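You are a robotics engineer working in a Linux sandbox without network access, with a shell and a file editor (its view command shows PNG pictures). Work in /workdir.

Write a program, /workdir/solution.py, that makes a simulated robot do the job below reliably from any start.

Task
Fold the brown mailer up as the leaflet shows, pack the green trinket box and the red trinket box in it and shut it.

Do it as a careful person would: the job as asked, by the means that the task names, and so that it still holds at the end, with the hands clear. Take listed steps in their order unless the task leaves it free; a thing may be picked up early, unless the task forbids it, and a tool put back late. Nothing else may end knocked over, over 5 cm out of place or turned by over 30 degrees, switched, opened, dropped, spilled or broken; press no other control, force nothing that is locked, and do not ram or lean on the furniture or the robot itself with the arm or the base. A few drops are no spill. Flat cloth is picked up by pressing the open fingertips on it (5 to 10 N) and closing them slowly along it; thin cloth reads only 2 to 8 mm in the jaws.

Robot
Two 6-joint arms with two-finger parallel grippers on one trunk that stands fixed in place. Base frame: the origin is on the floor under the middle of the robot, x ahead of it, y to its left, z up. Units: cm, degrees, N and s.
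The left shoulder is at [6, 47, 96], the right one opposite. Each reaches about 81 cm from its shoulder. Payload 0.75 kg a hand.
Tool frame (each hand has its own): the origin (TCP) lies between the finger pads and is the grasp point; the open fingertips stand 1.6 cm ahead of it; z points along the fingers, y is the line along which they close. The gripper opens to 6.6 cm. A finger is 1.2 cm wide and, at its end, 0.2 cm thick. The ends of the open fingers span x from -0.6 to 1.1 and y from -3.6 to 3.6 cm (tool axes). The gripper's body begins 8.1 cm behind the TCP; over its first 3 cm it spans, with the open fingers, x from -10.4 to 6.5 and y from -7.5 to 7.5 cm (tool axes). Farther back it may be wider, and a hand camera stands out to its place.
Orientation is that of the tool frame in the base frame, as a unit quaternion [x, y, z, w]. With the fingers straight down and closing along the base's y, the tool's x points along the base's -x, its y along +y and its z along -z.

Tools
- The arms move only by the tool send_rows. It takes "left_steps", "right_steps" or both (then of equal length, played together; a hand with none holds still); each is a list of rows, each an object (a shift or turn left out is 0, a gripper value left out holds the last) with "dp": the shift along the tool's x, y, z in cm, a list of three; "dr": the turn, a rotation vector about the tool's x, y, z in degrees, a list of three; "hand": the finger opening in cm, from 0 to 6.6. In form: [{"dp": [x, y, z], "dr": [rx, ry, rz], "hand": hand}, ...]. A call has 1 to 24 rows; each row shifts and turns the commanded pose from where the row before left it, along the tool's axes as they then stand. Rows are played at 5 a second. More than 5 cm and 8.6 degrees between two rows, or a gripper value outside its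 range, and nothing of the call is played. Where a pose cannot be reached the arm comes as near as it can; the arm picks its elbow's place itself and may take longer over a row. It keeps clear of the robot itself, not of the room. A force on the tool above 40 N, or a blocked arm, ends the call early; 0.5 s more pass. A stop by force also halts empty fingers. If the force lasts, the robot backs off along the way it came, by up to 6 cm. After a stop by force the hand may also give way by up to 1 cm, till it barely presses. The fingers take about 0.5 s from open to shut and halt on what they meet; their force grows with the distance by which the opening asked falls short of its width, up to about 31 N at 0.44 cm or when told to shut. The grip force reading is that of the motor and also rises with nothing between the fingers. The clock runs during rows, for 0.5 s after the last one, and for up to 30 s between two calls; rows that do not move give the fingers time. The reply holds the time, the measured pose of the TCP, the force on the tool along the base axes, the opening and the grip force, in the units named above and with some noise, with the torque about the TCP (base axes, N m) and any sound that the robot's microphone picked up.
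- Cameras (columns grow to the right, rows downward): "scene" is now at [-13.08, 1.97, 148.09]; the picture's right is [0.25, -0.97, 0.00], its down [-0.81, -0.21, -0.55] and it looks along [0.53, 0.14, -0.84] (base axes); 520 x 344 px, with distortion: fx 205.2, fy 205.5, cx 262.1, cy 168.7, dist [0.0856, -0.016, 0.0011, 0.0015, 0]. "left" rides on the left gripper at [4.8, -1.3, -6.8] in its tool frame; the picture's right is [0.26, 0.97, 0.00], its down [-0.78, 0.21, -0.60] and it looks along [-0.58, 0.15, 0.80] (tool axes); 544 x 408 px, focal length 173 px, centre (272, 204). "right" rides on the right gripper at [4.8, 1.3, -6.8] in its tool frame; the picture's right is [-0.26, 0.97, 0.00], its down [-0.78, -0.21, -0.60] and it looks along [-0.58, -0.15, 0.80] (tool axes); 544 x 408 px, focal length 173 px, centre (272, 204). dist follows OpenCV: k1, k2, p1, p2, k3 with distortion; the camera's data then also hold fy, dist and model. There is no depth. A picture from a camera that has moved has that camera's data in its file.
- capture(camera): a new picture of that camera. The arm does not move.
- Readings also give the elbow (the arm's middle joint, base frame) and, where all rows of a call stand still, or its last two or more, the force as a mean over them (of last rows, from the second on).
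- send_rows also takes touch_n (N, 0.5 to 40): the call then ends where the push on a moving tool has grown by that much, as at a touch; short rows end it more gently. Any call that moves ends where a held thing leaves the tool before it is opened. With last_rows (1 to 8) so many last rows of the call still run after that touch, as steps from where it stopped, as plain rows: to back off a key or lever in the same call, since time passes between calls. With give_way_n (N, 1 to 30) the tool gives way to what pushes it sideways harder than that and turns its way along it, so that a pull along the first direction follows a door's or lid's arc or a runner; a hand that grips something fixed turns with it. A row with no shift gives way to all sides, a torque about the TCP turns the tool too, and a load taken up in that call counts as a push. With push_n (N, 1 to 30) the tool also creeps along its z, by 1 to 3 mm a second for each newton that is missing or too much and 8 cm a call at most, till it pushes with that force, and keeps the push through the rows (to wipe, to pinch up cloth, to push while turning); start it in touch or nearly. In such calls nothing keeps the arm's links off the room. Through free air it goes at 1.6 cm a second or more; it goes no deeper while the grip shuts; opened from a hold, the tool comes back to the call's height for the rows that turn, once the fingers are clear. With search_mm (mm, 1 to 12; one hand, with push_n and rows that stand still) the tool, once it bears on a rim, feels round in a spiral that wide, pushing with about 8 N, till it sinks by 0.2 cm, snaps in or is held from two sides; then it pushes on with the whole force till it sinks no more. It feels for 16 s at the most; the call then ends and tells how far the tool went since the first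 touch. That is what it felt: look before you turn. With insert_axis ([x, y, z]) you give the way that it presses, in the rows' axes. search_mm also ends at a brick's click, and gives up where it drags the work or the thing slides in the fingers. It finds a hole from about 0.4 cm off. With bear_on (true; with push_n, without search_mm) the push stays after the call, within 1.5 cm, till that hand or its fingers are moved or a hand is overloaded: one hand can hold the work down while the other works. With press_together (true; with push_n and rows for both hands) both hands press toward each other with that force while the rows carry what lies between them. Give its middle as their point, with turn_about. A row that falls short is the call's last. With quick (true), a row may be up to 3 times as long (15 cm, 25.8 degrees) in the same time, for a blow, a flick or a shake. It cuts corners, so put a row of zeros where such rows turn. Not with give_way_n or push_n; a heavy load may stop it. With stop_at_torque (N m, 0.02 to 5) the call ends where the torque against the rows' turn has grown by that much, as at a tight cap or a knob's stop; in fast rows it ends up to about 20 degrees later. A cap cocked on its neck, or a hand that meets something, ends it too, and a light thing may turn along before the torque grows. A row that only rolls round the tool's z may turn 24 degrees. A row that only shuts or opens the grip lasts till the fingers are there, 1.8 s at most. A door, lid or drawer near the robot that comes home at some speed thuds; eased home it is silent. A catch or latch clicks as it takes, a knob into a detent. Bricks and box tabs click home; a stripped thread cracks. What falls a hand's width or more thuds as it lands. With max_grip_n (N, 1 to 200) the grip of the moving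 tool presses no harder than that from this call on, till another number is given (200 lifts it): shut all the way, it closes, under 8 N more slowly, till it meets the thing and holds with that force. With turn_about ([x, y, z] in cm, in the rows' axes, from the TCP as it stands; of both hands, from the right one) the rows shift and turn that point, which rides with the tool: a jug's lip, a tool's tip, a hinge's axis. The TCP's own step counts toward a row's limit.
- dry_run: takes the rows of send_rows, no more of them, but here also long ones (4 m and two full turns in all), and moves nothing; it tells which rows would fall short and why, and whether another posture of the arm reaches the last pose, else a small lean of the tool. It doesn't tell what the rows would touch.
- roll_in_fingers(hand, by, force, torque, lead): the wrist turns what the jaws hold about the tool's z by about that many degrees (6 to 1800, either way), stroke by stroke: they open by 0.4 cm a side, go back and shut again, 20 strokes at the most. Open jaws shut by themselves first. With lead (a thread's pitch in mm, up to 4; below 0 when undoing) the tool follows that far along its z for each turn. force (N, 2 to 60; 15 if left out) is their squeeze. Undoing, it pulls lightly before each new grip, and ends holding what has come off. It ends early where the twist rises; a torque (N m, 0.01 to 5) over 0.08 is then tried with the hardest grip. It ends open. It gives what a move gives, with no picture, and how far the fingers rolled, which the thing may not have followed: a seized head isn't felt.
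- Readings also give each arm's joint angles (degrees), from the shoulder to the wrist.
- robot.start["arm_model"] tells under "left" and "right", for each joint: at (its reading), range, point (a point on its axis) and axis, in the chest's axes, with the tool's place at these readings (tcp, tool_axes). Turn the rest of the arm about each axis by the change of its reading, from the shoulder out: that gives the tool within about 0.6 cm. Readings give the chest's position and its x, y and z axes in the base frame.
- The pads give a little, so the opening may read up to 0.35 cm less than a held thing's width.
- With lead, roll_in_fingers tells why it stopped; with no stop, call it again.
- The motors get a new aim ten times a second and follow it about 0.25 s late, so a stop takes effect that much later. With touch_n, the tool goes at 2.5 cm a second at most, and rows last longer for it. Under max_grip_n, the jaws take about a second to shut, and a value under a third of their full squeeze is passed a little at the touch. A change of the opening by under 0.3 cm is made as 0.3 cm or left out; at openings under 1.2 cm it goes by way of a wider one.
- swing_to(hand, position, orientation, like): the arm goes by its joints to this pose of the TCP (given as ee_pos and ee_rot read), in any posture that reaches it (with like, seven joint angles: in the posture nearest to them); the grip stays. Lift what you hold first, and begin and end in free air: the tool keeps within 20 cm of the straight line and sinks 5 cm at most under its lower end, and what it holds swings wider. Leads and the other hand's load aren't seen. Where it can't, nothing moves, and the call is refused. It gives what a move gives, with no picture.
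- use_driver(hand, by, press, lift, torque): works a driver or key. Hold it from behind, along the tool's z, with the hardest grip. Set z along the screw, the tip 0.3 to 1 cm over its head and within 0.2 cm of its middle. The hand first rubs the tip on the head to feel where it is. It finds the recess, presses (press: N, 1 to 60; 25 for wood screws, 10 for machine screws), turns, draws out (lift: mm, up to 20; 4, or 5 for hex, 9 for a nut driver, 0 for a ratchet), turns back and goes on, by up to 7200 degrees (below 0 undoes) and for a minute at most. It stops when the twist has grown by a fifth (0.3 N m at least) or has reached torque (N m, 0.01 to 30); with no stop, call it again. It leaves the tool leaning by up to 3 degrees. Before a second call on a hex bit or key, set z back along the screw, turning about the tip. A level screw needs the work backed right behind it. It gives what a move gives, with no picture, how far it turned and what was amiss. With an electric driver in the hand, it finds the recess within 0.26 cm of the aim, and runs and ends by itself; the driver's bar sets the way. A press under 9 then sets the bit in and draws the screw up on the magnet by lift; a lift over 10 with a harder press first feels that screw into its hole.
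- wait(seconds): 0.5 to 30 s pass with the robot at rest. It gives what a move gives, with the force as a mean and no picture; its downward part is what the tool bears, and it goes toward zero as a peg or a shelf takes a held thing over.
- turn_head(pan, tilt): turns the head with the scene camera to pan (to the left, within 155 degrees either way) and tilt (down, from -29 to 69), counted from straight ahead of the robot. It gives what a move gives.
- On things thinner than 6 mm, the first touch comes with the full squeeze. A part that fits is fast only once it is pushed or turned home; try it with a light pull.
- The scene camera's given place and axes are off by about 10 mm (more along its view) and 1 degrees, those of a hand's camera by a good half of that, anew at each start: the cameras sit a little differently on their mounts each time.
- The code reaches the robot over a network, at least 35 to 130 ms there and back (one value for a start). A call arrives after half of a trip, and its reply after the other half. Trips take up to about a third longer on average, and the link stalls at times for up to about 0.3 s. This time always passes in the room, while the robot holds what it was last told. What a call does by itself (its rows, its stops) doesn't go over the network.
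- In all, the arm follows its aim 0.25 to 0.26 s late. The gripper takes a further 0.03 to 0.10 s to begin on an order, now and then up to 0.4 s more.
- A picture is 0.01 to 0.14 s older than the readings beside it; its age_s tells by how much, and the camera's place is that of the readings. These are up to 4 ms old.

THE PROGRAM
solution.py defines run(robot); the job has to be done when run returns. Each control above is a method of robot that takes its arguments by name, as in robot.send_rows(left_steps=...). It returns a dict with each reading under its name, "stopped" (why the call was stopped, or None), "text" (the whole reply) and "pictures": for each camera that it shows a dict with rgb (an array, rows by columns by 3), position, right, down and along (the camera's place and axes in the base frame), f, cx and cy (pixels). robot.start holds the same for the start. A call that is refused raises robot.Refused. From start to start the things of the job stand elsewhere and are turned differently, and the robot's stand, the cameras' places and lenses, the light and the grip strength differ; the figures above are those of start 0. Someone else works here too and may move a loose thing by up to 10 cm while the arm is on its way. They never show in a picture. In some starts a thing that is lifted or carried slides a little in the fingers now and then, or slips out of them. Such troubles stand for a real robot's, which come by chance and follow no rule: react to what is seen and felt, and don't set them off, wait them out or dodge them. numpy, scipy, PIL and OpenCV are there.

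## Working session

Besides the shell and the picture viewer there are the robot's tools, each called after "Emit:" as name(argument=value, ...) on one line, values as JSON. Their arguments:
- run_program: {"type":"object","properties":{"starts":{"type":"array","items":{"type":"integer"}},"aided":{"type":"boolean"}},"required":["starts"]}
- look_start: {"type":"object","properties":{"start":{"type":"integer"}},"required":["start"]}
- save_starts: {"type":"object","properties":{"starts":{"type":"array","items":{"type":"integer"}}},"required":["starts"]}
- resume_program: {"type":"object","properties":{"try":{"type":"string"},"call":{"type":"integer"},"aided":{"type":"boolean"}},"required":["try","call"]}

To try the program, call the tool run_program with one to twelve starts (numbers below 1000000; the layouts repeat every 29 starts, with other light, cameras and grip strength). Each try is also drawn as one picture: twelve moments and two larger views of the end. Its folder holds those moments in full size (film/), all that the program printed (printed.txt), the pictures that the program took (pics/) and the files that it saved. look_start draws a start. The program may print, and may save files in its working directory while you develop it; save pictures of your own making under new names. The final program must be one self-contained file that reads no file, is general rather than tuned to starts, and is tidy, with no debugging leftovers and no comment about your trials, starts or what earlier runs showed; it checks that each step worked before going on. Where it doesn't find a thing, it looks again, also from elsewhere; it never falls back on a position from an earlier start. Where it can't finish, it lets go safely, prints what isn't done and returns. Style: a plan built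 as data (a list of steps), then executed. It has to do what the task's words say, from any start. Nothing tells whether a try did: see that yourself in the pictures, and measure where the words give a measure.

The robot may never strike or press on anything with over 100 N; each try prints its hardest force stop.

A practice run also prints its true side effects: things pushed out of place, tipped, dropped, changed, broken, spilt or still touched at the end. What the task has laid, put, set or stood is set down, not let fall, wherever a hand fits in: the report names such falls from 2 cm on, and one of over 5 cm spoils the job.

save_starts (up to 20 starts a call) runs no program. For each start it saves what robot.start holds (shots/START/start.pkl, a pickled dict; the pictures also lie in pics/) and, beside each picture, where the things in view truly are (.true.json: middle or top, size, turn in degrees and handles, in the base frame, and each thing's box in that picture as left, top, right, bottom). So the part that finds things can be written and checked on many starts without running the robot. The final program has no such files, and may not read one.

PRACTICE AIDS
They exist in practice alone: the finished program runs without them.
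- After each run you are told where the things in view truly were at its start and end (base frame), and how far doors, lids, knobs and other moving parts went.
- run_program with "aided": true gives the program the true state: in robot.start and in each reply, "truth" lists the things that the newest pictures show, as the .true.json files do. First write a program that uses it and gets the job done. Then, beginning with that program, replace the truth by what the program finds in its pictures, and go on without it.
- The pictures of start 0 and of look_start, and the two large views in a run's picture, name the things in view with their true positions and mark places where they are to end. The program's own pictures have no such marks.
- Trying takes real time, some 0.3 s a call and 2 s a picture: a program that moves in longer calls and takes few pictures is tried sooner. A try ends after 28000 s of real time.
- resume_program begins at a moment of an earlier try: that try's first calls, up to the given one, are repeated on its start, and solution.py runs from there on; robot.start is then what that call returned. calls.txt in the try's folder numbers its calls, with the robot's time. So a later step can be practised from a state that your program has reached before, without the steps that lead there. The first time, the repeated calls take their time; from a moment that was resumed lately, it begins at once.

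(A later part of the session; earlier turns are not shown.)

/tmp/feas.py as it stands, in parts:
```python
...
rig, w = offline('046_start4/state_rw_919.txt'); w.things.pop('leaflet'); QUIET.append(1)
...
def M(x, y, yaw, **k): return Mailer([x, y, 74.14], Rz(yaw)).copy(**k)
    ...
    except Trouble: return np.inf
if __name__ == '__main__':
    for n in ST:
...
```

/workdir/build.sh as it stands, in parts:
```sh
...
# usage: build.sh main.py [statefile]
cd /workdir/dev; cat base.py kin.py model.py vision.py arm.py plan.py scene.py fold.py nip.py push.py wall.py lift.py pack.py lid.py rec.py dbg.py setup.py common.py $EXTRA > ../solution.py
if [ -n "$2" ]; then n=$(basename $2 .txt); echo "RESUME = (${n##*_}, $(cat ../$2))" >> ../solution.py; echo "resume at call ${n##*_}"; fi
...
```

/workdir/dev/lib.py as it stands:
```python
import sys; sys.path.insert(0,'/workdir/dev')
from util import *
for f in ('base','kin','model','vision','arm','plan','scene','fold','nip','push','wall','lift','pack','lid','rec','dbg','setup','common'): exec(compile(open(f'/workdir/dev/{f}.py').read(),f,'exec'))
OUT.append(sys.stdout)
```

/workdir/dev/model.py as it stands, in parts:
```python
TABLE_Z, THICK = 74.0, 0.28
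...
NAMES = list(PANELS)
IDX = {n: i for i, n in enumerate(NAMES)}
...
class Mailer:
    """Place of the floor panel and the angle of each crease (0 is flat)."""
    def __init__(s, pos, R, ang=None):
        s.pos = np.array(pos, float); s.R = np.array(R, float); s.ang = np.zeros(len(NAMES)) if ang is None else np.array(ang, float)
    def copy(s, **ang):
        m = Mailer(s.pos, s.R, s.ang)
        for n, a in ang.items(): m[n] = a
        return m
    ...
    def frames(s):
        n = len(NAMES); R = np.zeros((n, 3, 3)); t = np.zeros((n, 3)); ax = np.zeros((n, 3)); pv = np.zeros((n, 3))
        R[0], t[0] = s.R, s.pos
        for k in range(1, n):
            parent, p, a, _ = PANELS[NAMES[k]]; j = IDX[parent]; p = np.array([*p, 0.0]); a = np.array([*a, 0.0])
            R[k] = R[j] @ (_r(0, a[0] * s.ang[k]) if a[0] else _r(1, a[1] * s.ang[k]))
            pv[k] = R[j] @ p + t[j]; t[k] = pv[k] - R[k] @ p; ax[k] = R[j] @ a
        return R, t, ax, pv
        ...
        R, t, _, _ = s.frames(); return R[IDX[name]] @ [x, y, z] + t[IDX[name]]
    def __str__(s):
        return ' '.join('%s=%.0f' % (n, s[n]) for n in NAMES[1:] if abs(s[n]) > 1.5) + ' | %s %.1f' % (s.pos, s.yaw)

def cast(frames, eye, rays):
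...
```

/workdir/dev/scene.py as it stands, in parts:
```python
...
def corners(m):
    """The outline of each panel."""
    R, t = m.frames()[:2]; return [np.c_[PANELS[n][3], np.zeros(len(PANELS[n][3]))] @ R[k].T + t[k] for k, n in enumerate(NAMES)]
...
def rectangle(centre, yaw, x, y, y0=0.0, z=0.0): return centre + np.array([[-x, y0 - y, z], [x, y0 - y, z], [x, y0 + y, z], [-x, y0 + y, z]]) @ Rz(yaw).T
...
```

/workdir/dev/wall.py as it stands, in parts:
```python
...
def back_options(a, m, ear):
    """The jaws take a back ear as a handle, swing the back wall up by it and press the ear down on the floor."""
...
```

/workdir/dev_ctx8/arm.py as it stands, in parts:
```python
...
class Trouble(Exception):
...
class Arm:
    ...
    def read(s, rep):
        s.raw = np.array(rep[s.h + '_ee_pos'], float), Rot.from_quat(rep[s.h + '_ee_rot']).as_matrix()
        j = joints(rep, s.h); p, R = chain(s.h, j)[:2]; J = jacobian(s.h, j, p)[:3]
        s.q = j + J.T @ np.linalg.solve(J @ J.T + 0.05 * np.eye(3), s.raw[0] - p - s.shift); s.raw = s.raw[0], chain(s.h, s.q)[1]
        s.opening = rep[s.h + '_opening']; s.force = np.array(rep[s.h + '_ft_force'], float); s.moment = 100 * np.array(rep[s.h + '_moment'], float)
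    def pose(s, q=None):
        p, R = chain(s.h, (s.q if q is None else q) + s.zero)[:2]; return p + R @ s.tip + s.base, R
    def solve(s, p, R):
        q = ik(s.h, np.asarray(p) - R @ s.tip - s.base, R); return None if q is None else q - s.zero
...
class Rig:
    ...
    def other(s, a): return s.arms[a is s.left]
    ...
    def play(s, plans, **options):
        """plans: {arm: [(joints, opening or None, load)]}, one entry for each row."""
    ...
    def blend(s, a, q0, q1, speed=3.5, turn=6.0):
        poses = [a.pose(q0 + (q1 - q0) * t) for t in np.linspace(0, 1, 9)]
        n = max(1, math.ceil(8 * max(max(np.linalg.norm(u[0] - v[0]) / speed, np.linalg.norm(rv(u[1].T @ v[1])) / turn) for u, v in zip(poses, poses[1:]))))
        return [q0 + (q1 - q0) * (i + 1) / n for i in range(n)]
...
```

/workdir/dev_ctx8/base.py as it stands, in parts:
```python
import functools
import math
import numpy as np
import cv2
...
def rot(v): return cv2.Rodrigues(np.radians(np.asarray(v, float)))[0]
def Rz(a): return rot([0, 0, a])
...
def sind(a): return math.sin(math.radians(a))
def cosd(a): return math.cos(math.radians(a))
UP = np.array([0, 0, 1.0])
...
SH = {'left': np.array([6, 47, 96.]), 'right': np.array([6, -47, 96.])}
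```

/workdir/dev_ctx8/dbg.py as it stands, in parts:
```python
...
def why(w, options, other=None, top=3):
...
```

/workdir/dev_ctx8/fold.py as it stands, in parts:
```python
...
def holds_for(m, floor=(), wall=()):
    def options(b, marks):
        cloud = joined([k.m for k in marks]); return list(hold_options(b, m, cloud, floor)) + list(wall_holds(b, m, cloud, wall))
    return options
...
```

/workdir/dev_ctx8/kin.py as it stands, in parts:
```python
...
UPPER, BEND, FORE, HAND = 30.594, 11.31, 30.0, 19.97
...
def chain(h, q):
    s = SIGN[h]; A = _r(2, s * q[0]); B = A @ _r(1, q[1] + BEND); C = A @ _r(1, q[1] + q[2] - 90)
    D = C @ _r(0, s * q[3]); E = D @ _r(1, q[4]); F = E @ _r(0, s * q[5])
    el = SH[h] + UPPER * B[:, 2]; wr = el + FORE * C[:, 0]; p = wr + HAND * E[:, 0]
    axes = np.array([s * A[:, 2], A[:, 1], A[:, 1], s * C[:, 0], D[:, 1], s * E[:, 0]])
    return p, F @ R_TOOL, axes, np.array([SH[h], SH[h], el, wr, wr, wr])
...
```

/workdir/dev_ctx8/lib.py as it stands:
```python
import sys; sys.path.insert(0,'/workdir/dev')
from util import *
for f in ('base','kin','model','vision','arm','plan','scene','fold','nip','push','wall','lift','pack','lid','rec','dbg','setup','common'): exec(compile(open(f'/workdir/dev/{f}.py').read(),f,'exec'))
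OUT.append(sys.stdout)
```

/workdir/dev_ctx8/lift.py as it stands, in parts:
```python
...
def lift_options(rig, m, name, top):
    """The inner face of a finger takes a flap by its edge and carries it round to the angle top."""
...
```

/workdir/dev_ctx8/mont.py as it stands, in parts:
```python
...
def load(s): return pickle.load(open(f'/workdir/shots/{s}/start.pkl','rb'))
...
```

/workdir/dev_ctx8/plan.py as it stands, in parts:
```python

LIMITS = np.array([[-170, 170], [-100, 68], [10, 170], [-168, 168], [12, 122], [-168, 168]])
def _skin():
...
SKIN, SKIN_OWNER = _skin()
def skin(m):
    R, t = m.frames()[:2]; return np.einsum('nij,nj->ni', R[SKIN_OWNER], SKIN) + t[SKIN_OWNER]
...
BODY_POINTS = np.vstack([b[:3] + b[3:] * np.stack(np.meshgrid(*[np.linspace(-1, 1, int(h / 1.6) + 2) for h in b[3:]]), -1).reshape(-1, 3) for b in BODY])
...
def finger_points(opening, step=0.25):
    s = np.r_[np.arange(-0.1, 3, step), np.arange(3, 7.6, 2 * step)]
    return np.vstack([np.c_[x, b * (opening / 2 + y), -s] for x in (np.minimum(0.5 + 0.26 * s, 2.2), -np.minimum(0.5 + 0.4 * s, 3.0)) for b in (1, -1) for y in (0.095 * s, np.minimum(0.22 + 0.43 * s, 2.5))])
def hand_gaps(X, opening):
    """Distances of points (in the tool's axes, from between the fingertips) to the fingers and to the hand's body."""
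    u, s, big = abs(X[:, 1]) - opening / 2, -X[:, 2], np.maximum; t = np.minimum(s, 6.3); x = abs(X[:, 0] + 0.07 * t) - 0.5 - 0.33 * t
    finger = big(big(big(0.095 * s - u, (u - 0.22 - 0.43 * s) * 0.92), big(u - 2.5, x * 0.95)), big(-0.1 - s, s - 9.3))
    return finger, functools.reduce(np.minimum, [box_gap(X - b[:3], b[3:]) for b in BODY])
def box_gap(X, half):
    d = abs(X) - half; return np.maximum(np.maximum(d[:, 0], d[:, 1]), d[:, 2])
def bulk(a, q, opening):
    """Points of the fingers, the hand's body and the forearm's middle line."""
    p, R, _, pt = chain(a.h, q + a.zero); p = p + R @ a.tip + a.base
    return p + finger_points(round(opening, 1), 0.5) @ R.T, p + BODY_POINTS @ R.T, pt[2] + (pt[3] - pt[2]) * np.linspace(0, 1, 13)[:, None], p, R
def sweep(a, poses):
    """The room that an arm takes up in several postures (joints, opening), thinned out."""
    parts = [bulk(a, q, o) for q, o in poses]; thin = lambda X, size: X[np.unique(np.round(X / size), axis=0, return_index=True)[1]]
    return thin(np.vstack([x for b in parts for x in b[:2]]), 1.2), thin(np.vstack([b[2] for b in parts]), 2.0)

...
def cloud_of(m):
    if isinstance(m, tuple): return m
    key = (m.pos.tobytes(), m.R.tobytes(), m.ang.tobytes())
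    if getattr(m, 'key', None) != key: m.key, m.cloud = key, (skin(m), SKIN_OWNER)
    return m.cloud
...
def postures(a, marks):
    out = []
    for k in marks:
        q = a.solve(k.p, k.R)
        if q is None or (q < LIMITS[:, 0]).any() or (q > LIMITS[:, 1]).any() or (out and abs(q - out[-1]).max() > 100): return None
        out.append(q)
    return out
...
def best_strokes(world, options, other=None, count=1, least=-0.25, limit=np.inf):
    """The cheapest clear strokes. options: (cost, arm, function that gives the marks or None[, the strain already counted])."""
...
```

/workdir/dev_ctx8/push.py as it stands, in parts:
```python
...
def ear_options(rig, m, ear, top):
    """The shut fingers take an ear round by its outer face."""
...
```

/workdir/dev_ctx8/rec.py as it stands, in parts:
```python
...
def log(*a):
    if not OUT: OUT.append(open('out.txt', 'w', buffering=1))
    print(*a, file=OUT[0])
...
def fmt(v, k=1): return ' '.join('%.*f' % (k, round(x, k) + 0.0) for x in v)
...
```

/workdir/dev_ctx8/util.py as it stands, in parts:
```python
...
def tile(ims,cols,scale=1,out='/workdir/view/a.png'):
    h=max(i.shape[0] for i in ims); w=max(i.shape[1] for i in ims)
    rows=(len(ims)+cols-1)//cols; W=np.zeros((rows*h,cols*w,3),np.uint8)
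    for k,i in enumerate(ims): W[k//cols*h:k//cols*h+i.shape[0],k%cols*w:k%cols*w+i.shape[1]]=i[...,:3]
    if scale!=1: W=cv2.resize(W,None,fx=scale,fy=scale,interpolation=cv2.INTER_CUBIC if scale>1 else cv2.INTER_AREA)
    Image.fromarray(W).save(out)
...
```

```bash
cd /workdir; cat > /tmp/t1.py <<'E'
exec(open('/tmp/feas.py').read().split("if __name__")[0])
w.m=M(37,3.5,-86,**dict(E,F=86,B=35, ro=33, rt=30, ri=5)); m=w.m
for c,a,make in list(back_options(rig.left,m,'lbe'))[:10]:
    marks=make(); out=[]
    for k in marks:
        X,own=cloud_of(k.m); Y=(X-k.p)@k.R; f,b=hand_gaps(Y,k.opening); f=np.where([NAMES[j] in k.touch for j in own],9,f)
        out.append('%s%.1f/%s%.1f'%(NAMES[own[f.argmin()]],f.min(),NAMES[own[b.argmin()]],b.min()))
    print(fmt(k.R[:,2]@m.R,2),fmt(k.R[:,0]@m.R),*out, fmt((X[f.argmin()]-m.pos)@m.R), fmt((k.p-m.pos)@m.R))
L=pickle.load(open('/workdir/dev/lay.pkl','rb'))
ims=[]
for s in range(29):
    l=L[s]; im=np.full((270,270,3),255,np.uint8); P=lambda X:(np.c_[(50-np.array(X)[:,1])*3,(95-np.array(X)[:,0])*3]).astype(np.int32)
    m=l['m'] if isinstance(l['m'],Mailer) else Mailer(*l['m'])
    for c in corners(m): cv2.polylines(im,[P(c)],True,(160,100,30))
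    for t in l['T'] if isinstance(l['T'],list) else l['T'].values(): cv2.polylines(im,[P(rectangle(np.array(t['centre']),t['yaw'],2.2,3.2))],True,(255,0,0))
    p,n=l['edge']; t=np.cross(UP,n); cv2.polylines(im,[P([p-100*t,p+100*t])],False,(0,160,0))
    if l['leaflet'] is not None:
        c,A,h=l['leaflet']; f=c-A[:,1]*16+A[:,2]*8; cv2.polylines(im,[P([f-21*A[:,0],f+21*A[:,0]])],False,(0,0,255))
    cv2.polylines(im,[P([[18.5,-60],[18.5,60]])],False,(0,0,0)); cv2.circle(im,tuple(P([[40,5]])[0].tolist()),2,(0,0,0)); cv2.putText(im,str(s),(5,15),0,0.5,(0,0,0)); im[:,0]=0; im[0]=0; ims.append(im)
tile(ims,6)
E
python3 /tmp/t1.py 2>&1 | tail -20
```

```text
0.00 0.09 -1.00 0.0 1.0 0.1 lbe1.5/lw4.4 B2.3/lw2.9 B2.3/lw2.9 B2.3/L1.9 B2.4/L1.0 B2.6/lw0.1 L2.1/L-0.9 lw1.3/L-1.0 -7.2 5.4 8.5 -8.4 2.4 1.7
0.00 0.09 -1.00 0.0 -1.0 -0.1 lbe1.5/T2.5 B2.5/T1.0 B2.4/T1.0 B2.5/T-0.4 B2.7/L-0.8 lw2.1/lw-1.3 L1.3/lw-1.8 lw0.5/lw-2.0 -7.2 5.4 8.5 -8.4 2.4 1.7
0.00 0.21 -0.98 0.0 1.0 0.2 lbe1.5/L4.8 B2.3/lw3.2 B2.2/lw3.2 B2.2/lw2.4 B2.4/L1.6 B2.4/lw0.8 lfe1.9/lw-0.1 lfe0.9/L-0.9 -8.0 -0.5 3.7 -8.4 2.4 1.7
0.00 0.21 -0.98 0.0 -1.0 -0.2 lbe1.5/T3.1 B2.4/T1.5 B2.4/T1.4 B2.5/T0.3 B2.6/T-0.6 B2.8/L-1.0 L2.0/lw-1.3 L1.3/lw-1.8 -7.2 5.3 8.7 -8.4 2.4 1.7
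0.00 0.34 -0.94 0.0 0.9 0.3 lbe1.5/L5.3 B2.2/L3.6 B2.2/L3.6 B2.3/lw2.9 B2.3/lw2.2 B2.4/L1.6 lfe1.5/L0.9 lfe0.4/lw0.2 -8.0 -0.8 4.0 -8.4 2.4 1.7
0.00 0.34 -0.94 0.0 -0.9 -0.3 lbe1.5/T3.9 B2.5/T2.0 B2.5/T1.9 B2.4/T1.1 B2.6/T0.0 B2.6/T-0.6 lfe1.8/L-0.9 lfe0.8/lw-1.2 -8.0 -0.5 3.7 -8.4 2.4 1.7
0.00 0.47 -0.88 0.0 0.9 0.5 lbe1.5/lw5.8 B2.3/lw4.0 B2.3/lw4.0 B2.2/lw3.5 B2.3/L2.9 B2.2/lw2.3 lfe1.1/L1.8 lfe-0.0/L1.3 -8.0 -0.5 3.7 -8.4 2.4 1.7
0.00 0.47 -0.88 0.0 -0.9 -0.5 lbe1.5/T4.4 B2.4/T2.5 B2.4/T2.5 B2.4/T1.8 B2.4/T1.0 lfe2.5/T0.2 lfe1.5/T-0.6 lfe0.3/L-0.7 -8.0 -0.8 4.0 -8.4 2.4 1.7
0.00 0.57 -0.82 0.0 0.8 0.6 lbe1.5/lw6.2 B2.3/lw4.3 B2.2/lw4.3 B2.3/lw3.9 B2.2/lw3.5 lfe2.0/lw3.0 lfe0.7/lw2.6 lfe-0.0/lfe2.1 -8.0 -0.5 3.2 -8.4 2.4 1.7
0.00 0.57 -0.82 0.0 -0.8 -0.6 lbe1.5/T4.9 B2.4/T3.2 B2.4/T3.1 B2.4/T2.4 B2.4/T1.8 lfe2.3/T1.2 lfe1.1/T0.6 lfe0.0/T-0.1 -8.0 -0.5 3.7 -8.4 2.4 1.7
```

View /workdir/view/a.png

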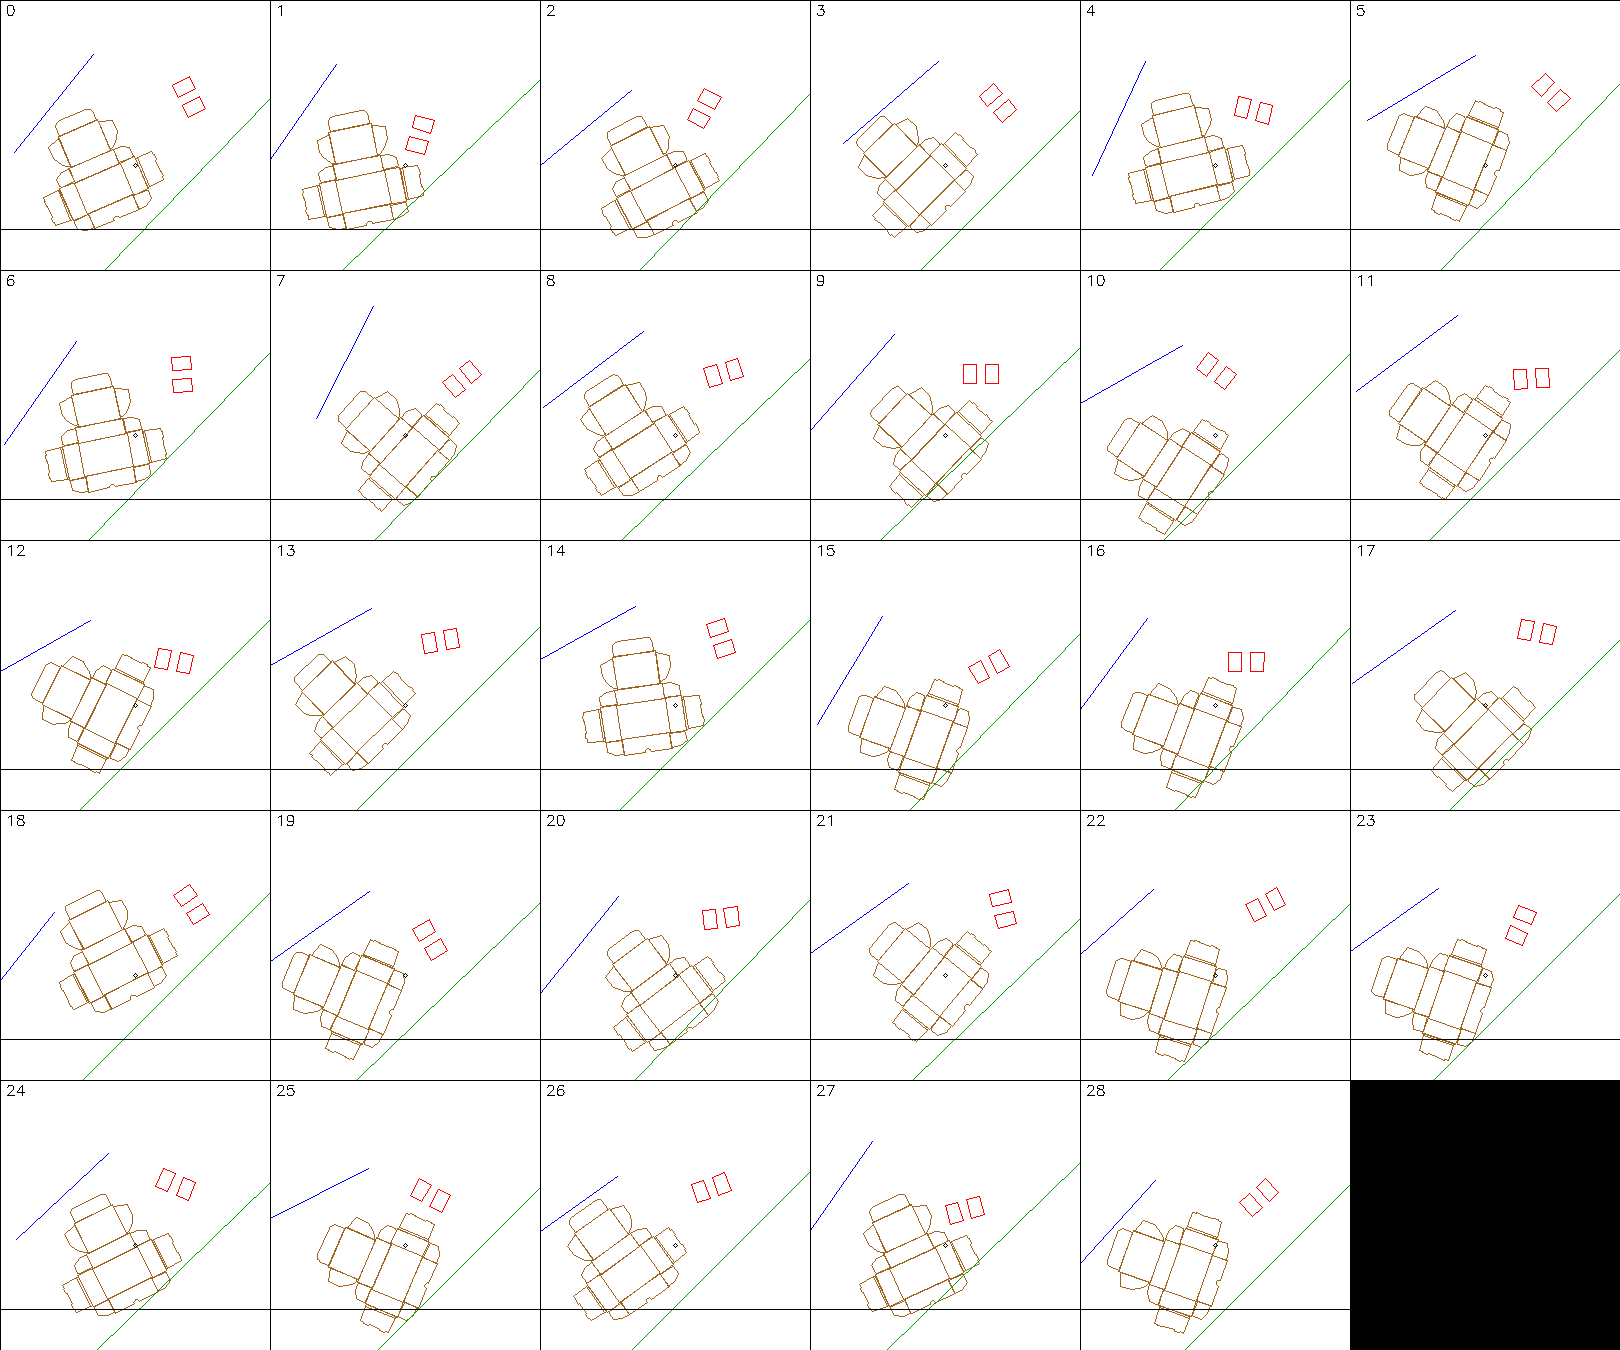

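```bash
cd /workdir; cat > /tmp/t1.py <<'E'
exec(open('/tmp/feas.py').read().split("if __name__")[0])
def ana(opts,holds,n=1):
    opts=list(opts); why(w,opts,top=1)
    for arm in rig.arms:
      for c,a,marks,g in best_strokes(w,[o for o in opts if o[1] is arm],count=n):
        log('  with',a.h,'%.1f'%c); why(w,holds(rig.other(a),marks),sweep(a,[(a.solve(k.p,k.R),k.opening) for k in marks]),top=2)
for p in [(39,18,-85),(42,18,-70),(39,13,-55),(36,13,-70)]:
    w.m=m=M(*p,F=12); log(p,'Fsw'); ana(lift_options(rig,m,'F',160),holds_for(m, [(0.05 * abs(x - 3) + 0.1 * abs(y), x, y) for x in (1, 4, 6.5) for y in (-1, 1.5)]))
for p in [(39,3,-85),(39,8,-85)]:
    w.m=m=M(*p,F=80, lbe=88, B=45); log(p,'rbe'); ana(ear_options(rig,m,'rbe',174),holds_for(m, [(0.08 * abs(x - 1), -x, y) for x in (-1, 2, 5) for y in (-2, 1)]))
E
python3 /tmp/t1.py 2>&1 | cut -c1-170
```

```text
(39, 18, -85) Fsw
   13 reachable; {'l0q5': 8, 'l0q4': 6, 'r0far': 27, 'l1q5': 2, 'r0q1': 1, 'r8q1': 1, 'r7q1': 1, 'l1q4': 1}
    left c0.2 s0.0 gap 0.29 mark 0 platform z[0.0 0.2 -1.0] x[-1.0 0.0 0.0]
  with left 1.5
   117 reachable; {'r1q1': 37, 'r0q5': 3, 'r1q4': 2, 'r1q5': 1}
    right c1.8 s0.5 gap -1.79 mark 1 hand z[-0.7 0.1 -0.7] x[-0.1 -1.0 0.0]
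    right c1.6 s0.4 gap -2.26 mark 0 hand z[-0.7 0.1 -0.7] x[-0.7 0.1 0.7]
  with left 2.5
   117 reachable; {'r1q1': 37, 'r0q5': 3, 'r1q4': 2, 'r1q5': 1}
    right c1.8 s0.5 gap -0.97 mark 1 hand z[-0.7 0.1 -0.7] x[-0.1 -1.0 0.0]
    right c1.6 s0.4 gap -1.64 mark 0 hand z[-0.7 0.1 -0.7] x[-0.7 0.1 0.7]
(42, 18, -70) Fsw
   13 reachable; {'l0q5': 13, 'l0q4': 4, 'r0far': 24, 'r0q1': 2, 'r1q1': 2, 'r6q1': 2}
    left c0.0 s0.0 gap 0.81 mark 13 finger-floor z[0.0 0.2 -1.0] x[-1.0 0.0 0.0]
  with left 0.1
   35 reachable; {'r1q1': 40, 'r0q5': 4}
    right c2.0 s0.8 gap -2.00 mark 0 hand z[-0.4 0.5 -0.7] x[-0.9 -0.5 0.2]
    right c2.3 s1.0 gap -2.00 mark 0 hand z[-0.6 0.2 -0.7] x[-0.7 0.3 0.7]
(39, 13, -55) Fsw
   20 reachable; {'l7q5': 1, 'l3q5': 1, 'l0q5': 4, 'r6far': 1, 'r5q1': 1, 'r8far': 2, 'r7q1': 1, 'r1q1': 3, 'r9q1': 2, 'r0far': 6, 'l5q5': 1, 'l10q5': 1, 'r8q1': 3, 'r10q
    left c0.0 s0.0 gap 0.81 mark 13 finger-floor z[0.0 0.2 -1.0] x[-1.0 0.0 0.0]
  with left 0.1
   209 reachable; {'r1q1': 38, 'r0q5': 9, 'r1q4': 9, 'r0q4,q5': 1, 'r0q4': 5}
    right c1.6 s0.4 gap -2.12 mark 0 hand z[-0.5 0.4 -0.7] x[-0.6 -0.8 0.0]
    right c1.1 s0.0 gap -2.25 mark 0 hand z[-0.5 0.4 -0.7] x[0.0 -0.9 -0.5]
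(36, 13, -70) Fsw
   18 reachable; {'l0q5': 9, 'l5q5': 2, 'l8q5': 1, 'r1q1': 2, 'r8q1': 2, 'r7q1': 1, 'r0far': 12, 'r12q1': 1, 'r11q1': 1, 'l3q5': 1, 'l7q5': 1, 'r9q1': 2, 'r9far': 1, 'r6f
    left c1.2 s0.0 gap -0.01 mark 1 platform z[-0.3 0.2 -0.9] x[-0.9 0.0 0.3]
  with left 3.8
   327 reachable; {'r0q5': 18, 'r1q1': 75, 'r1q4': 11, 'r0q4': 16, 'r0q1': 1}
    right c1.7 s0.5 gap -2.63 mark 0 hand z[-0.7 -0.1 -0.7] x[0.4 -0.9 -0.2]
    right c1.1 s0.4 gap -2.81 mark 1 hand z[-0.5 -0.1 -0.9] x[-0.8 -0.4 0.5]
  with right 3.8
   1361 reachable; {'l0q5': 58, 'l0q4': 17, 'l1q1': 41, 'l1q4': 23, 'l0q1': 11, 'l1q5': 6, 'l0q4,q5': 1}
    left c1.1 s0.0 gap 0.37 mark 0 hand z[0.4 -0.5 -0.7] x[-0.4 -0.8 0.3]
    left c1.1 s0.0 gap 0.25 mark 0 hand z[0.4 -0.5 -0.7] x[0.8 -0.2 0.6]
(39, 3, -85) rbe
   11 reachable; {'r9q5': 1}
    right c1.3 s0.0 gap -1.70 mark 1 table z[-0.9 0.1 -0.4] x[0.4 0.0 -0.9]
(39, 8, -85) rbe
   11 reachable; {}
    right c1.7 s0.3 gap -1.70 mark 1 table z[-0.9 0.1 -0.4] x[0.4 0.0 -0.9]
```

```bash
cd /workdir; cat > /tmp/t2.py <<'E'
exec(open('/workdir/dev/lib.py').read())
L=pickle.load(open('/workdir/dev/lay.pkl','rb'))
print(L[9]['table'])
for s in range(29):
    p,n=L[s]['edge']; m=L[s]['m'] if isinstance(L[s]['m'],Mailer) else Mailer(*L[s]['m']); X=skin(m)
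    print(s,'%.1f/%.1f'%(p[1]+(p[0]-37)*n[0]/n[1],((X-p)@n).min()),end='  ')
print([ (j['range']) for j in load(0)['arm_model']['left']['joints']] if 'joints' in load(0)['arm_model']['left'] else load(0)['arm_model']['left'])
tile([load(s)['pictures']['scene']['rgb'][60:330,120:500] for s in (9,10,17,1)],2,1.6)
E
python3 /tmp/t2.py
```

```text
[[[ 98.   12. ]]

 [[ 79.5  64.5]]

 [[ 74.5  69.5]]

 [[ 25.   69.5]]

 [[ 24.5  68.5]]

 [[ 24.5  24. ]]

 [[ 40.  -10.5]]

 [[ 55.  -26. ]]

 [[ 62.5 -33.5]]

 [[ 65.5 -35. ]]

 [[ 69.5 -36.5]]

 [[ 71.  -36.5]]

 [[ 76.  -32. ]]

 [[ 92.5 -16. ]]

 [[ 98.  -10.5]]]
0 -15.9/5.1  1 -7.2/-1.1  2 -14.4/-0.7  3 -18.5/7.7  4 -8.5/0.7  5 -11.0/4.9  6 -10.5/0.4  7 -16.1/-0.1  8 -10.7/4.3  9 -6.9/-4.4  10 -10.0/-2.2  11 -8.5/2.1  12 -8.5/1.7  13 -11.0/8.1  14 -8.5/0.2  15 -14.4/-2.2  16 -12.2/-3.9  17 -15.0/-2.4  18 -9.5/4.4  19 -12.1/4.0  20 -13.0/-2.5  21 -17.6/3.9  22 -12.4/-0.0  23 -10.0/0.2  24 -15.4/-0.9  25 -18.0/-0.2  26 -12.5/6.0  27 -8.6/-3.0  28 -16.5/2.9  {'at': [40.61, 7.73, 0.0, 80.78, 0.03, 92.73, 40.37], 'range': [[-175.0, 175.0], [-104.0, 70.0], [0.0, 0.0], [2.0, 178.0], [-175.0, 175.0], [-105.0, 126.0], [-175.0, 175.0]], 'point': [[6.0, 47.0, -4.8], [6.0, 47.0, 0.0], [6.0, 47.0, 0.0], [13.54, 40.53, 28.93], [28.72, 27.52, 29.45], [36.31, 21.01, 29.71], [36.13, 21.15, 19.23]], 'axis': [[0.0, 0.0, -1.0], [0.6509, 0.7591, 0.0], [0.0, 0.0, 0.0], [0.6509, 0.7591, 0.0], [-0.7589, 0.6507, -0.026], [0.6509, 0.7591, -0.0006], [0.0168, -0.0137, 0.9998]], 'slides': [False, False, False, False, False, False, False], 'tcp': [35.98, 21.28, 9.74], 'tool_axes': [[-0.9999, 0.0033, 0.0161], [0.0035, 0.9999, 0.0136], [-0.016, 0.0137, -0.9998]]}
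```

View /workdir/view/a.png

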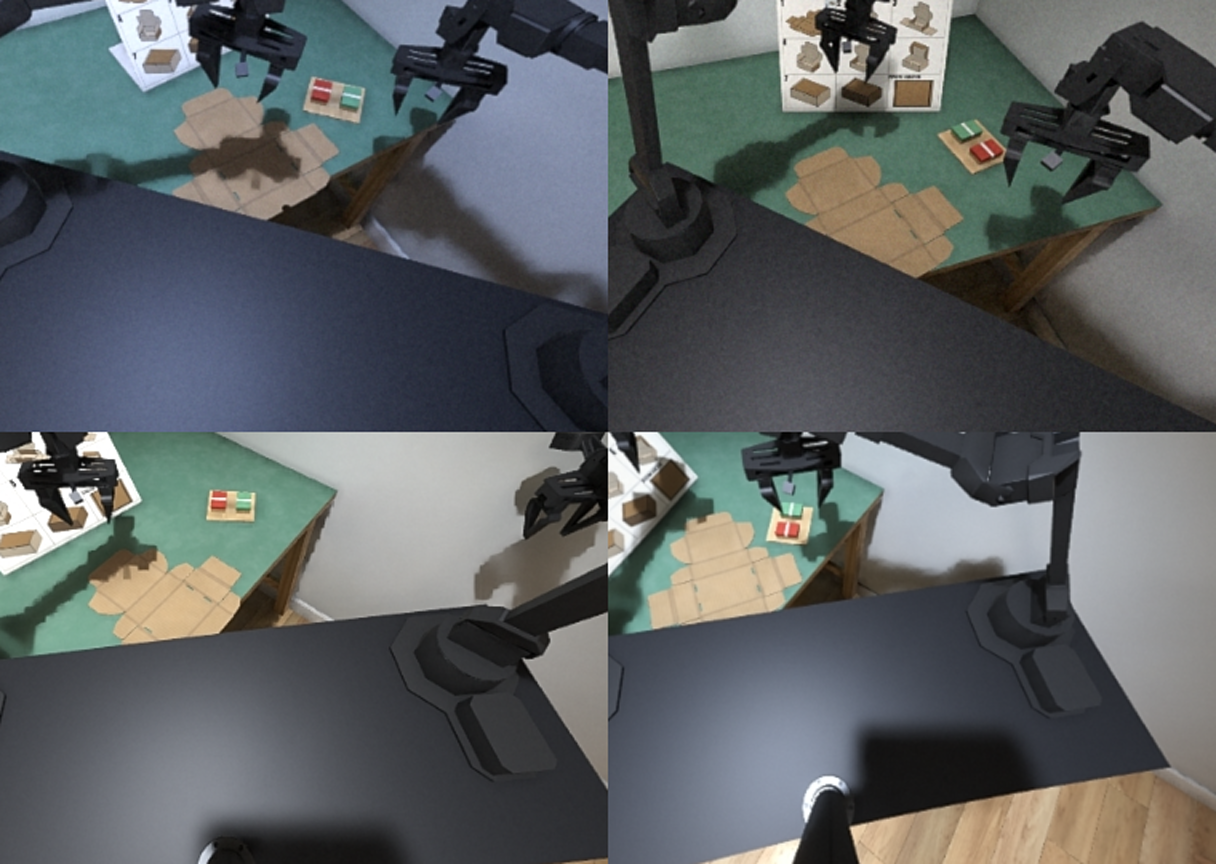

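```bash
cd /workdir; df -h . | tail -1; du -sh runs; ls runs/048_start4 runs/048_start4/pics | head -30; head -c 600 runs/048_start4/calls.txt; mkdir -p v2; cp dev/{base,kin,model,vision,arm,plan,scene,util}.py v2/
```

```text
/dev/vda        252G  2.6G   79G   4% /
1.2G	runs
runs/048_start4:
calls.txt
film
film.png
log.pkl
out.txt
pics
printed.txt
solution.py
state_T_959.txt
state_anchor_994.txt
state_half_983.txt
state_in_1009.txt

runs/048_start4/pics:
1000_scene.json
1000_scene.png
1001_scene.json
1001_scene.png
1010_scene.json
1010_scene.png
1012_scene.json
1012_scene.png
1014_scene.json
1014_scene.png
1016_scene.json
1016_scene.png
1018_scene.json
1018_scene.png
1020_scene.json
1 1.9 s swing_to
2 2.7 s swing_to
3 4.6 s send_rows
4 7.0 s send_rows
5 7.8 s send_rows
6 7.8 s capture
7 11.6 s send_rows
8 12.4 s send_rows
9 12.4 s capture
10 15.8 s send_rows
11 15.9 s capture
12 21.4 s send_rows
13 21.4 s capture
14 24.6 s send_rows
15 24.7 s capture
16 27.9 s send_rows
17 27.9 s capture
18 34.0 s send_rows
19 37.4 s send_rows
20 38.2 s send_rows
21 38.2 s capture
22 41.1 s send_rows
23 41.9 s send_rows
24 41.9 s capture
25 45.2 s send_rows
26 46.0 s send_rows
27 46.0 s capture
28 50.4 s send_rows
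29 51.3 s send_rows
30 51.3 s capture
31 54.3 s send_rows
32 55.1 s send_ro
```

```bash
cd /workdir/v2; python3 - <<'E'
s=open('plan.py').read()
head=s[:s.index('def bulk(')].replace('[-168, 168], [12, 122], [-168, 168]','[-171, 171], [12, 122], [-171, 171]')
open('plan.py','w').write(head+'''class Posture:
    """The room that an arm takes up: points of its fingers, of its hand's body and of its forearm's middle line."""
    def __init__(s, a, q, opening):
        p, s.R, _, pivots = chain(a.h, q + a.zero); s.p = p + s.R @ a.tip + a.base; s.q, s.opening, s.held = q, opening, a.held
        s.fingers = s.p + finger_points(round(opening, 1), 0.5) @ s.R.T; s.body = s.p + BODY_POINTS @ s.R.T
        s.forearm = pivots[2] + (pivots[3] - pivots[2]) * np.linspace(0, 1, 13)[:, None]
    def near(s, X):
        """Which of the points are near the hand, and their distances to its fingers and to its body."""
        X = (X - s.p) @ s.R; close = box_gap(X - [-2, 0, -12], np.array([14.5, 13.5, 17])) < 0
        return close, *hand_gaps(X[close], s.opening)
    def apart(s, taken, least=-np.inf):
        """By how much the arm is clearer than it has to be of the room that the other one takes."""
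        hand, forearm = taken; _, fingers, body = s.near(hand); gap = min(body.min(initial=9) - 1.7, fingers.min(initial=9) - 1.0)
        if gap < least: return gap
        return min(gap, np.min(hand_gaps((forearm - s.p) @ s.R, s.opening)) - 6.0, cdist(np.vstack(taken), s.forearm[4::2]).min() - 6.0)
def thinned(X, size): return X[np.unique(np.round(X / size), axis=0, return_index=True)[1]]
def sweep(postures):
    """The room that an arm takes up in several postures: points of the hand and of the forearm."""
    return thinned(np.vstack([x for p in postures for x in (p.fingers, p.body)]), 1.2), thinned(np.vstack([p.forearm for p in postures]), 2.0)
def standing(a): return sweep([Posture(a, a.q, a.opening)])

class World:
    """The mailer, the table's edge, and the other things as boxes (centre, axes, half size)."""
    def __init__(s, m):
        s.m = m; s.edge = None; s.doubt = {}; s.things = {'platform': (np.array([0, 0, 74.0]), np.eye(3), np.array([18.8, 70, 9.3]))}
    def having(s, m):
        other = copy.copy(s); other.m = m; return other
    def gaps(s, posture, cloud, touch):
        fingers, body = posture.fingers, posture.body
        yield min(body[:, 2].min() - TABLE_Z - 1.2, 9 if 'table' in touch else fingers[:, 2].min() - TABLE_Z - 0.2)
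        close, finger_gap, body_gap = posture.near(cloud[0]); allowed = np.array([n in touch for n in NAMES])
        yield min(body_gap.min(initial=9) - 0.7, finger_gap[~allowed[cloud[1][close]]].min(initial=9) - 0.4)
        for name, (centre, axes, half) in s.things.items():
            yield min(box_gap((body - centre) @ axes, half).min() - 1.0, box_gap((posture.forearm - centre) @ axes, half).min() - 5.0,
                      9 if name in touch else box_gap((fingers - centre) @ axes, half).min() - 0.6)
        if posture.held:
            centre, axes, half = posture.held; yield min(box_gap(((cloud[0] - posture.p) @ posture.R - centre) @ axes, half).min(), posture.p[2] - TABLE_Z - 4.0) - 0.5
    def room(s, posture, cloud=None, touch=(), other=None, least=-np.inf):
        """By how much the arm is clearer than it has to be. touch: what the fingers may meet."""
        room = posture.apart(other, least) if other else 9.0
        for gap in s.gaps(posture, cloud or cloud_of(s.m), touch):
            if room < least: break
            room = min(room, gap)
        return room

class Mark:
    """A pose on a stroke, with the mailer's shape there, what the fingers may touch and how they push. alone: the other hand isn't there yet."""
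    def __init__(s, p, R, opening, m, touch=(), load=None, alone=False):
        s.p, s.R, s.opening, s.m, s.touch, s.load, s.alone = p, R, opening, m, touch, np.zeros(3) if load is None else load, alone
    def __iter__(s): return iter((s.p, s.R, s.opening, s.load))
def cloud_of(m):
    """Points all over the mailer, and the panel that each belongs to."""
    if isinstance(m, tuple): return m
    key = (m.pos.tobytes(), m.R.tobytes(), m.ang.tobytes())
    if m.cloud is None or m.cloud[0] != key: m.cloud = key, (skin(m), SKIN_OWNER)
    return m.cloud[1]
def joined(shapes):
    X, owner = map(np.concatenate, zip(*map(cloud_of, shapes))); ix = np.unique(np.c_[np.round(X / 0.6), owner], axis=0, return_index=True)[1]
    return X[ix], owner[ix]
def strain(q):
    """How awkward a posture is: stretched, near a joint's stop or near the wrist's dead point."""
    return (max(0, 45 - q[2]) / 20) ** 2 + (max(0, 30 - q[4]) / 14) ** 2 + (max(0, q[1] - 58) / 9) ** 2 + (max(0, abs(q[5]) - 140) / 40) ** 2 + (max(0, q[2] - 140) / 15) ** 2
def allowed(q, slack=0.0): return q is not None and (q > LIMITS[:, 0] - slack).all() and (q < LIMITS[:, 1] + slack).all()
def reach_cost(a, p, R):
    q = a.solve(p, R); return strain(q) if allowed(q, 6) else np.inf
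def tightness(gap): return 2.5 * max(0, 1 - gap) ** 2

class Stroke:
    """A way for one arm through some marks. It may come with the stroke by which the other arm holds the mailer."""
    def __init__(s, arm, marks, postures, cost, gap):
        s.arm, s.marks, s.postures, s.cost, s.gap, s.hold = arm, marks, postures, cost, gap, None
    @functools.cached_property
    def taken(s): return sweep([p for p, k in zip(s.postures, s.marks) if not k.alone])
def joints_for(a, marks):
    out = []
    for k in marks:
        q = a.solve(k.p, k.R)
        if not allowed(q) or (out and abs(q - out[-1]).max() > 100): return None
        out.append(q)
    return out
def strokes(w, options, other=None, least=-0.25, limit=9.0):
    """The strokes that are within reach and clear, cheapest first. options: (cost, arm, function that gives the marks, the strain in that cost)."""
    ready = []
    for n, (cost, a, make, counted) in enumerate(sorted(options, key=lambda option: option[0])):
        while ready and ready[0][0] <= cost: yield heapq.heappop(ready)[2]
        if cost > limit: break
        marks = make(); joints = joints_for(a, marks)
        if joints is None: continue
        cost += max(map(strain, joints)) - counted; gap, postures = 1.0, []
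        for k, q in list(zip(marks, joints))[::-1]:
            postures.insert(0, Posture(a, q, k.opening)); gap = min(gap, w.room(postures[0], cloud_of(k.m), k.touch, None if k.alone else other, least))
            if gap < least: break
        else:
            cost += tightness(gap); heapq.heappush(ready, (cost, n, Stroke(a, marks, postures, cost, gap)))
    yield from (stroke for cost, _, stroke in sorted(ready) if cost <= limit)
def choose(w, options, **limits):
    for stroke in strokes(w, options, **limits): return stroke
    raise NoRoom('there is no room for the hand')
def choose_beside(rig, w, a, options):
    """The stroke for one hand while the other one stays where it is."""
    return choose(w, [o for o in options if o[1] is a], other=standing(rig.other(a)), least=-0.9, limit=16)
def choose_pair(rig, w, options, holders, in_step=False):
    """A stroke for one hand, and one by which the other hand holds the mailer. holders(arm, stroke) gives the options for that."""
    best, cost, pools = None, 12.0, {}
    for stroke in itertools.islice(strokes(w, options, limit=8), 30):
        if stroke.cost + 0.3 > cost: break
        b = rig.other(stroke.arm)
        if b not in pools: pools[b] = itertools.tee(itertools.islice(strokes(w, holders(b, stroke), limit=5), 200), 1)[0]
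        for hold in copy.copy(pools[b]):
            if stroke.cost + hold.cost > cost - 0.1: break
            gap = 1.0
            for i, (k, posture) in enumerate(zip(hold.marks[::-1], hold.postures[::-1])):
                if gap > -0.25 and not k.alone: gap = min(gap, posture.apart(sweep([stroke.postures[-1 - i]]) if in_step else stroke.taken, -0.25))
            if gap > -0.25 and stroke.cost + hold.cost + tightness(gap) < cost: best, stroke.hold, cost = stroke, hold, stroke.cost + hold.cost + tightness(gap)
    if best is None: raise NoRoom('there is no room for both hands')
    best.cost = cost
    return best
@functools.lru_cache(None)
def attitudes(leans, turn, around=30):
    """Tool axes that point down with these leans, in all directions and spun about the fingers."""
    return [(lean, rot(lean * np.array([cosd(az), sind(az), 0])) @ np.diag([-1.0, 1, -1]) @ Rz(spin))
            for lean in leans for az in range(0, 360 if lean else 1, around) for spin in range(0, 360, turn)]

def raised(a, q, height, radius=99.0):
    """The posture with the fingertips at least that high, and the wrist no farther out than radius."""
    p, R = a.pose(q); p = p + max(0, TABLE_Z + height - p[2]) * UP; wrist = p - R[:, 2] * (HAND + 1.5) - SH[a.h]
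    r = math.hypot(*wrist[:2]); p[:2] -= wrist[:2] / r * max(0, r - min(radius, math.sqrt(max(58.5 ** 2 - wrist[2] ** 2, 100))))
    up = a.solve(p, R)
    return up if allowed(up, 2) and abs(up - q).max() < 110 else q
def route(w, a, q1, opening, other, margin):
    """Postures that lead from the arm's goal to q1 through free air."""
    q0, best = a.goal, (-np.inf, None)
    room = lambda q: min(w.room(Posture(a, q, o), other=other) for o in {round(opening, 1), round(a.opening, 1)})
    ends = [(a.pose(q)[0], room(q)) for q in (q0, q1)]
    for h0, h1, radius in [(0, 0, 99)] + [(h, k, r) for r in (99, 40, 28) for h, k in ((10, 10), (17, 17), (26, 0), (0, 26), (26, 26), (32, 32))]:
        via = [q0, raised(a, q0, h0), raised(a, q0, h0, radius), raised(a, q1, h1, radius), raised(a, q1, h1), q1]; worst = np.inf
        for u, v in zip(via, via[1:]):
            n = int(abs((v - u) * [1, 1, 0.9, 0.4, 0.45, 0.25]).max() / 1.6)
            for t in np.arange(1, n + 1) / max(n, 1):
                if worst < best[0]: break
                q = u + (v - u) * t; p = a.pose(q)[0]
                worst = min(worst, room(q) - min([margin] + [gap - 0.3 + 0.2 * np.linalg.norm(p - end) for end, gap in ends]))
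        if worst > best[0]: best = worst, [v for u, v in zip(via, via[1:]) if abs(v - u).max() > 0.01]
        if worst >= 0: break
    if best[0] < 0.1 - margin: raise Trouble('there is no free way for the %s arm' % a.h)
    return best[1]
def travel(rig, w, a, q1, opening=None, margin=1.5):
    """Take the arm through free air to the posture q1."""
    rows, q0 = [], a.goal; a.planted = False
    for q in route(w, a, q1, a.opening if opening is None else opening, standing(rig.other(a)), margin):
        rows += [(v, None, np.zeros(3)) for v in rig.blend(a, q0, q)]; q0 = q
    rows += [(q1, None, np.zeros(3))]; rows[len(rows) // 2] = (rows[len(rows) // 2][0], opening, np.zeros(3))
    rig.play({a: rows})
''')
b=open('base.py').read().replace('import functools\nimport math\n','import collections\nimport copy\nimport functools\nimport heapq\nimport itertools\nimport math\n'); open('base.py','w').write(b)
m=open('model.py').read().replace("s.ang = np.zeros(len(NAMES)) if ang is None else np.array(ang, float)","s.ang = np.zeros(len(NAMES)) if ang is None else np.array(ang, float); s.cloud = None")
m=m.replace("    def __str__(s):\n        return ' '.join('%s=%.0f' % (n, s[n]) for n in NAMES[1:] if abs(s[n]) > 1.5) + ' | %s %.1f' % (s.pos, s.yaw)\n","    def axes(s, name): return s.frames()[0][IDX[name]]\n    def placed(s, x, y, yaw): return Mailer([x, y, s.pos[2]], Rz(yaw), s.ang)\n")
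open('model.py','w').write(m)
E
grep -n "def frames" -A8 model.py | head -12; python3 - <<'E'
exec(open('/workdir/dev/lib.py').read())
import time
m=Mailer([0,0,0],np.eye(3)); t=time.time()
for i in range(1000): m.frames()
print(time.time()-t)
E
```

```text
59:    def frames(s):
60-        n = len(NAMES); R = np.zeros((n, 3, 3)); t = np.zeros((n, 3)); ax = np.zeros((n, 3)); pv = np.zeros((n, 3))
61-        R[0], t[0] = s.R, s.pos
62-        for k in range(1, n):
63-            parent, p, a, _ = PANELS[NAMES[k]]; j = IDX[parent]; p = np.array([*p, 0.0]); a = np.array([*a, 0.0])
64-            R[k] = R[j] @ (_r(0, a[0] * s.ang[k]) if a[0] else _r(1, a[1] * s.ang[k]))
65-            pv[k] = R[j] @ p + t[j]; t[k] = pv[k] - R[k] @ p; ax[k] = R[j] @ a
66-        return R, t, ax, pv
67-    def at(s, name, x, y, z=0.0):
0.2136850357055664
```

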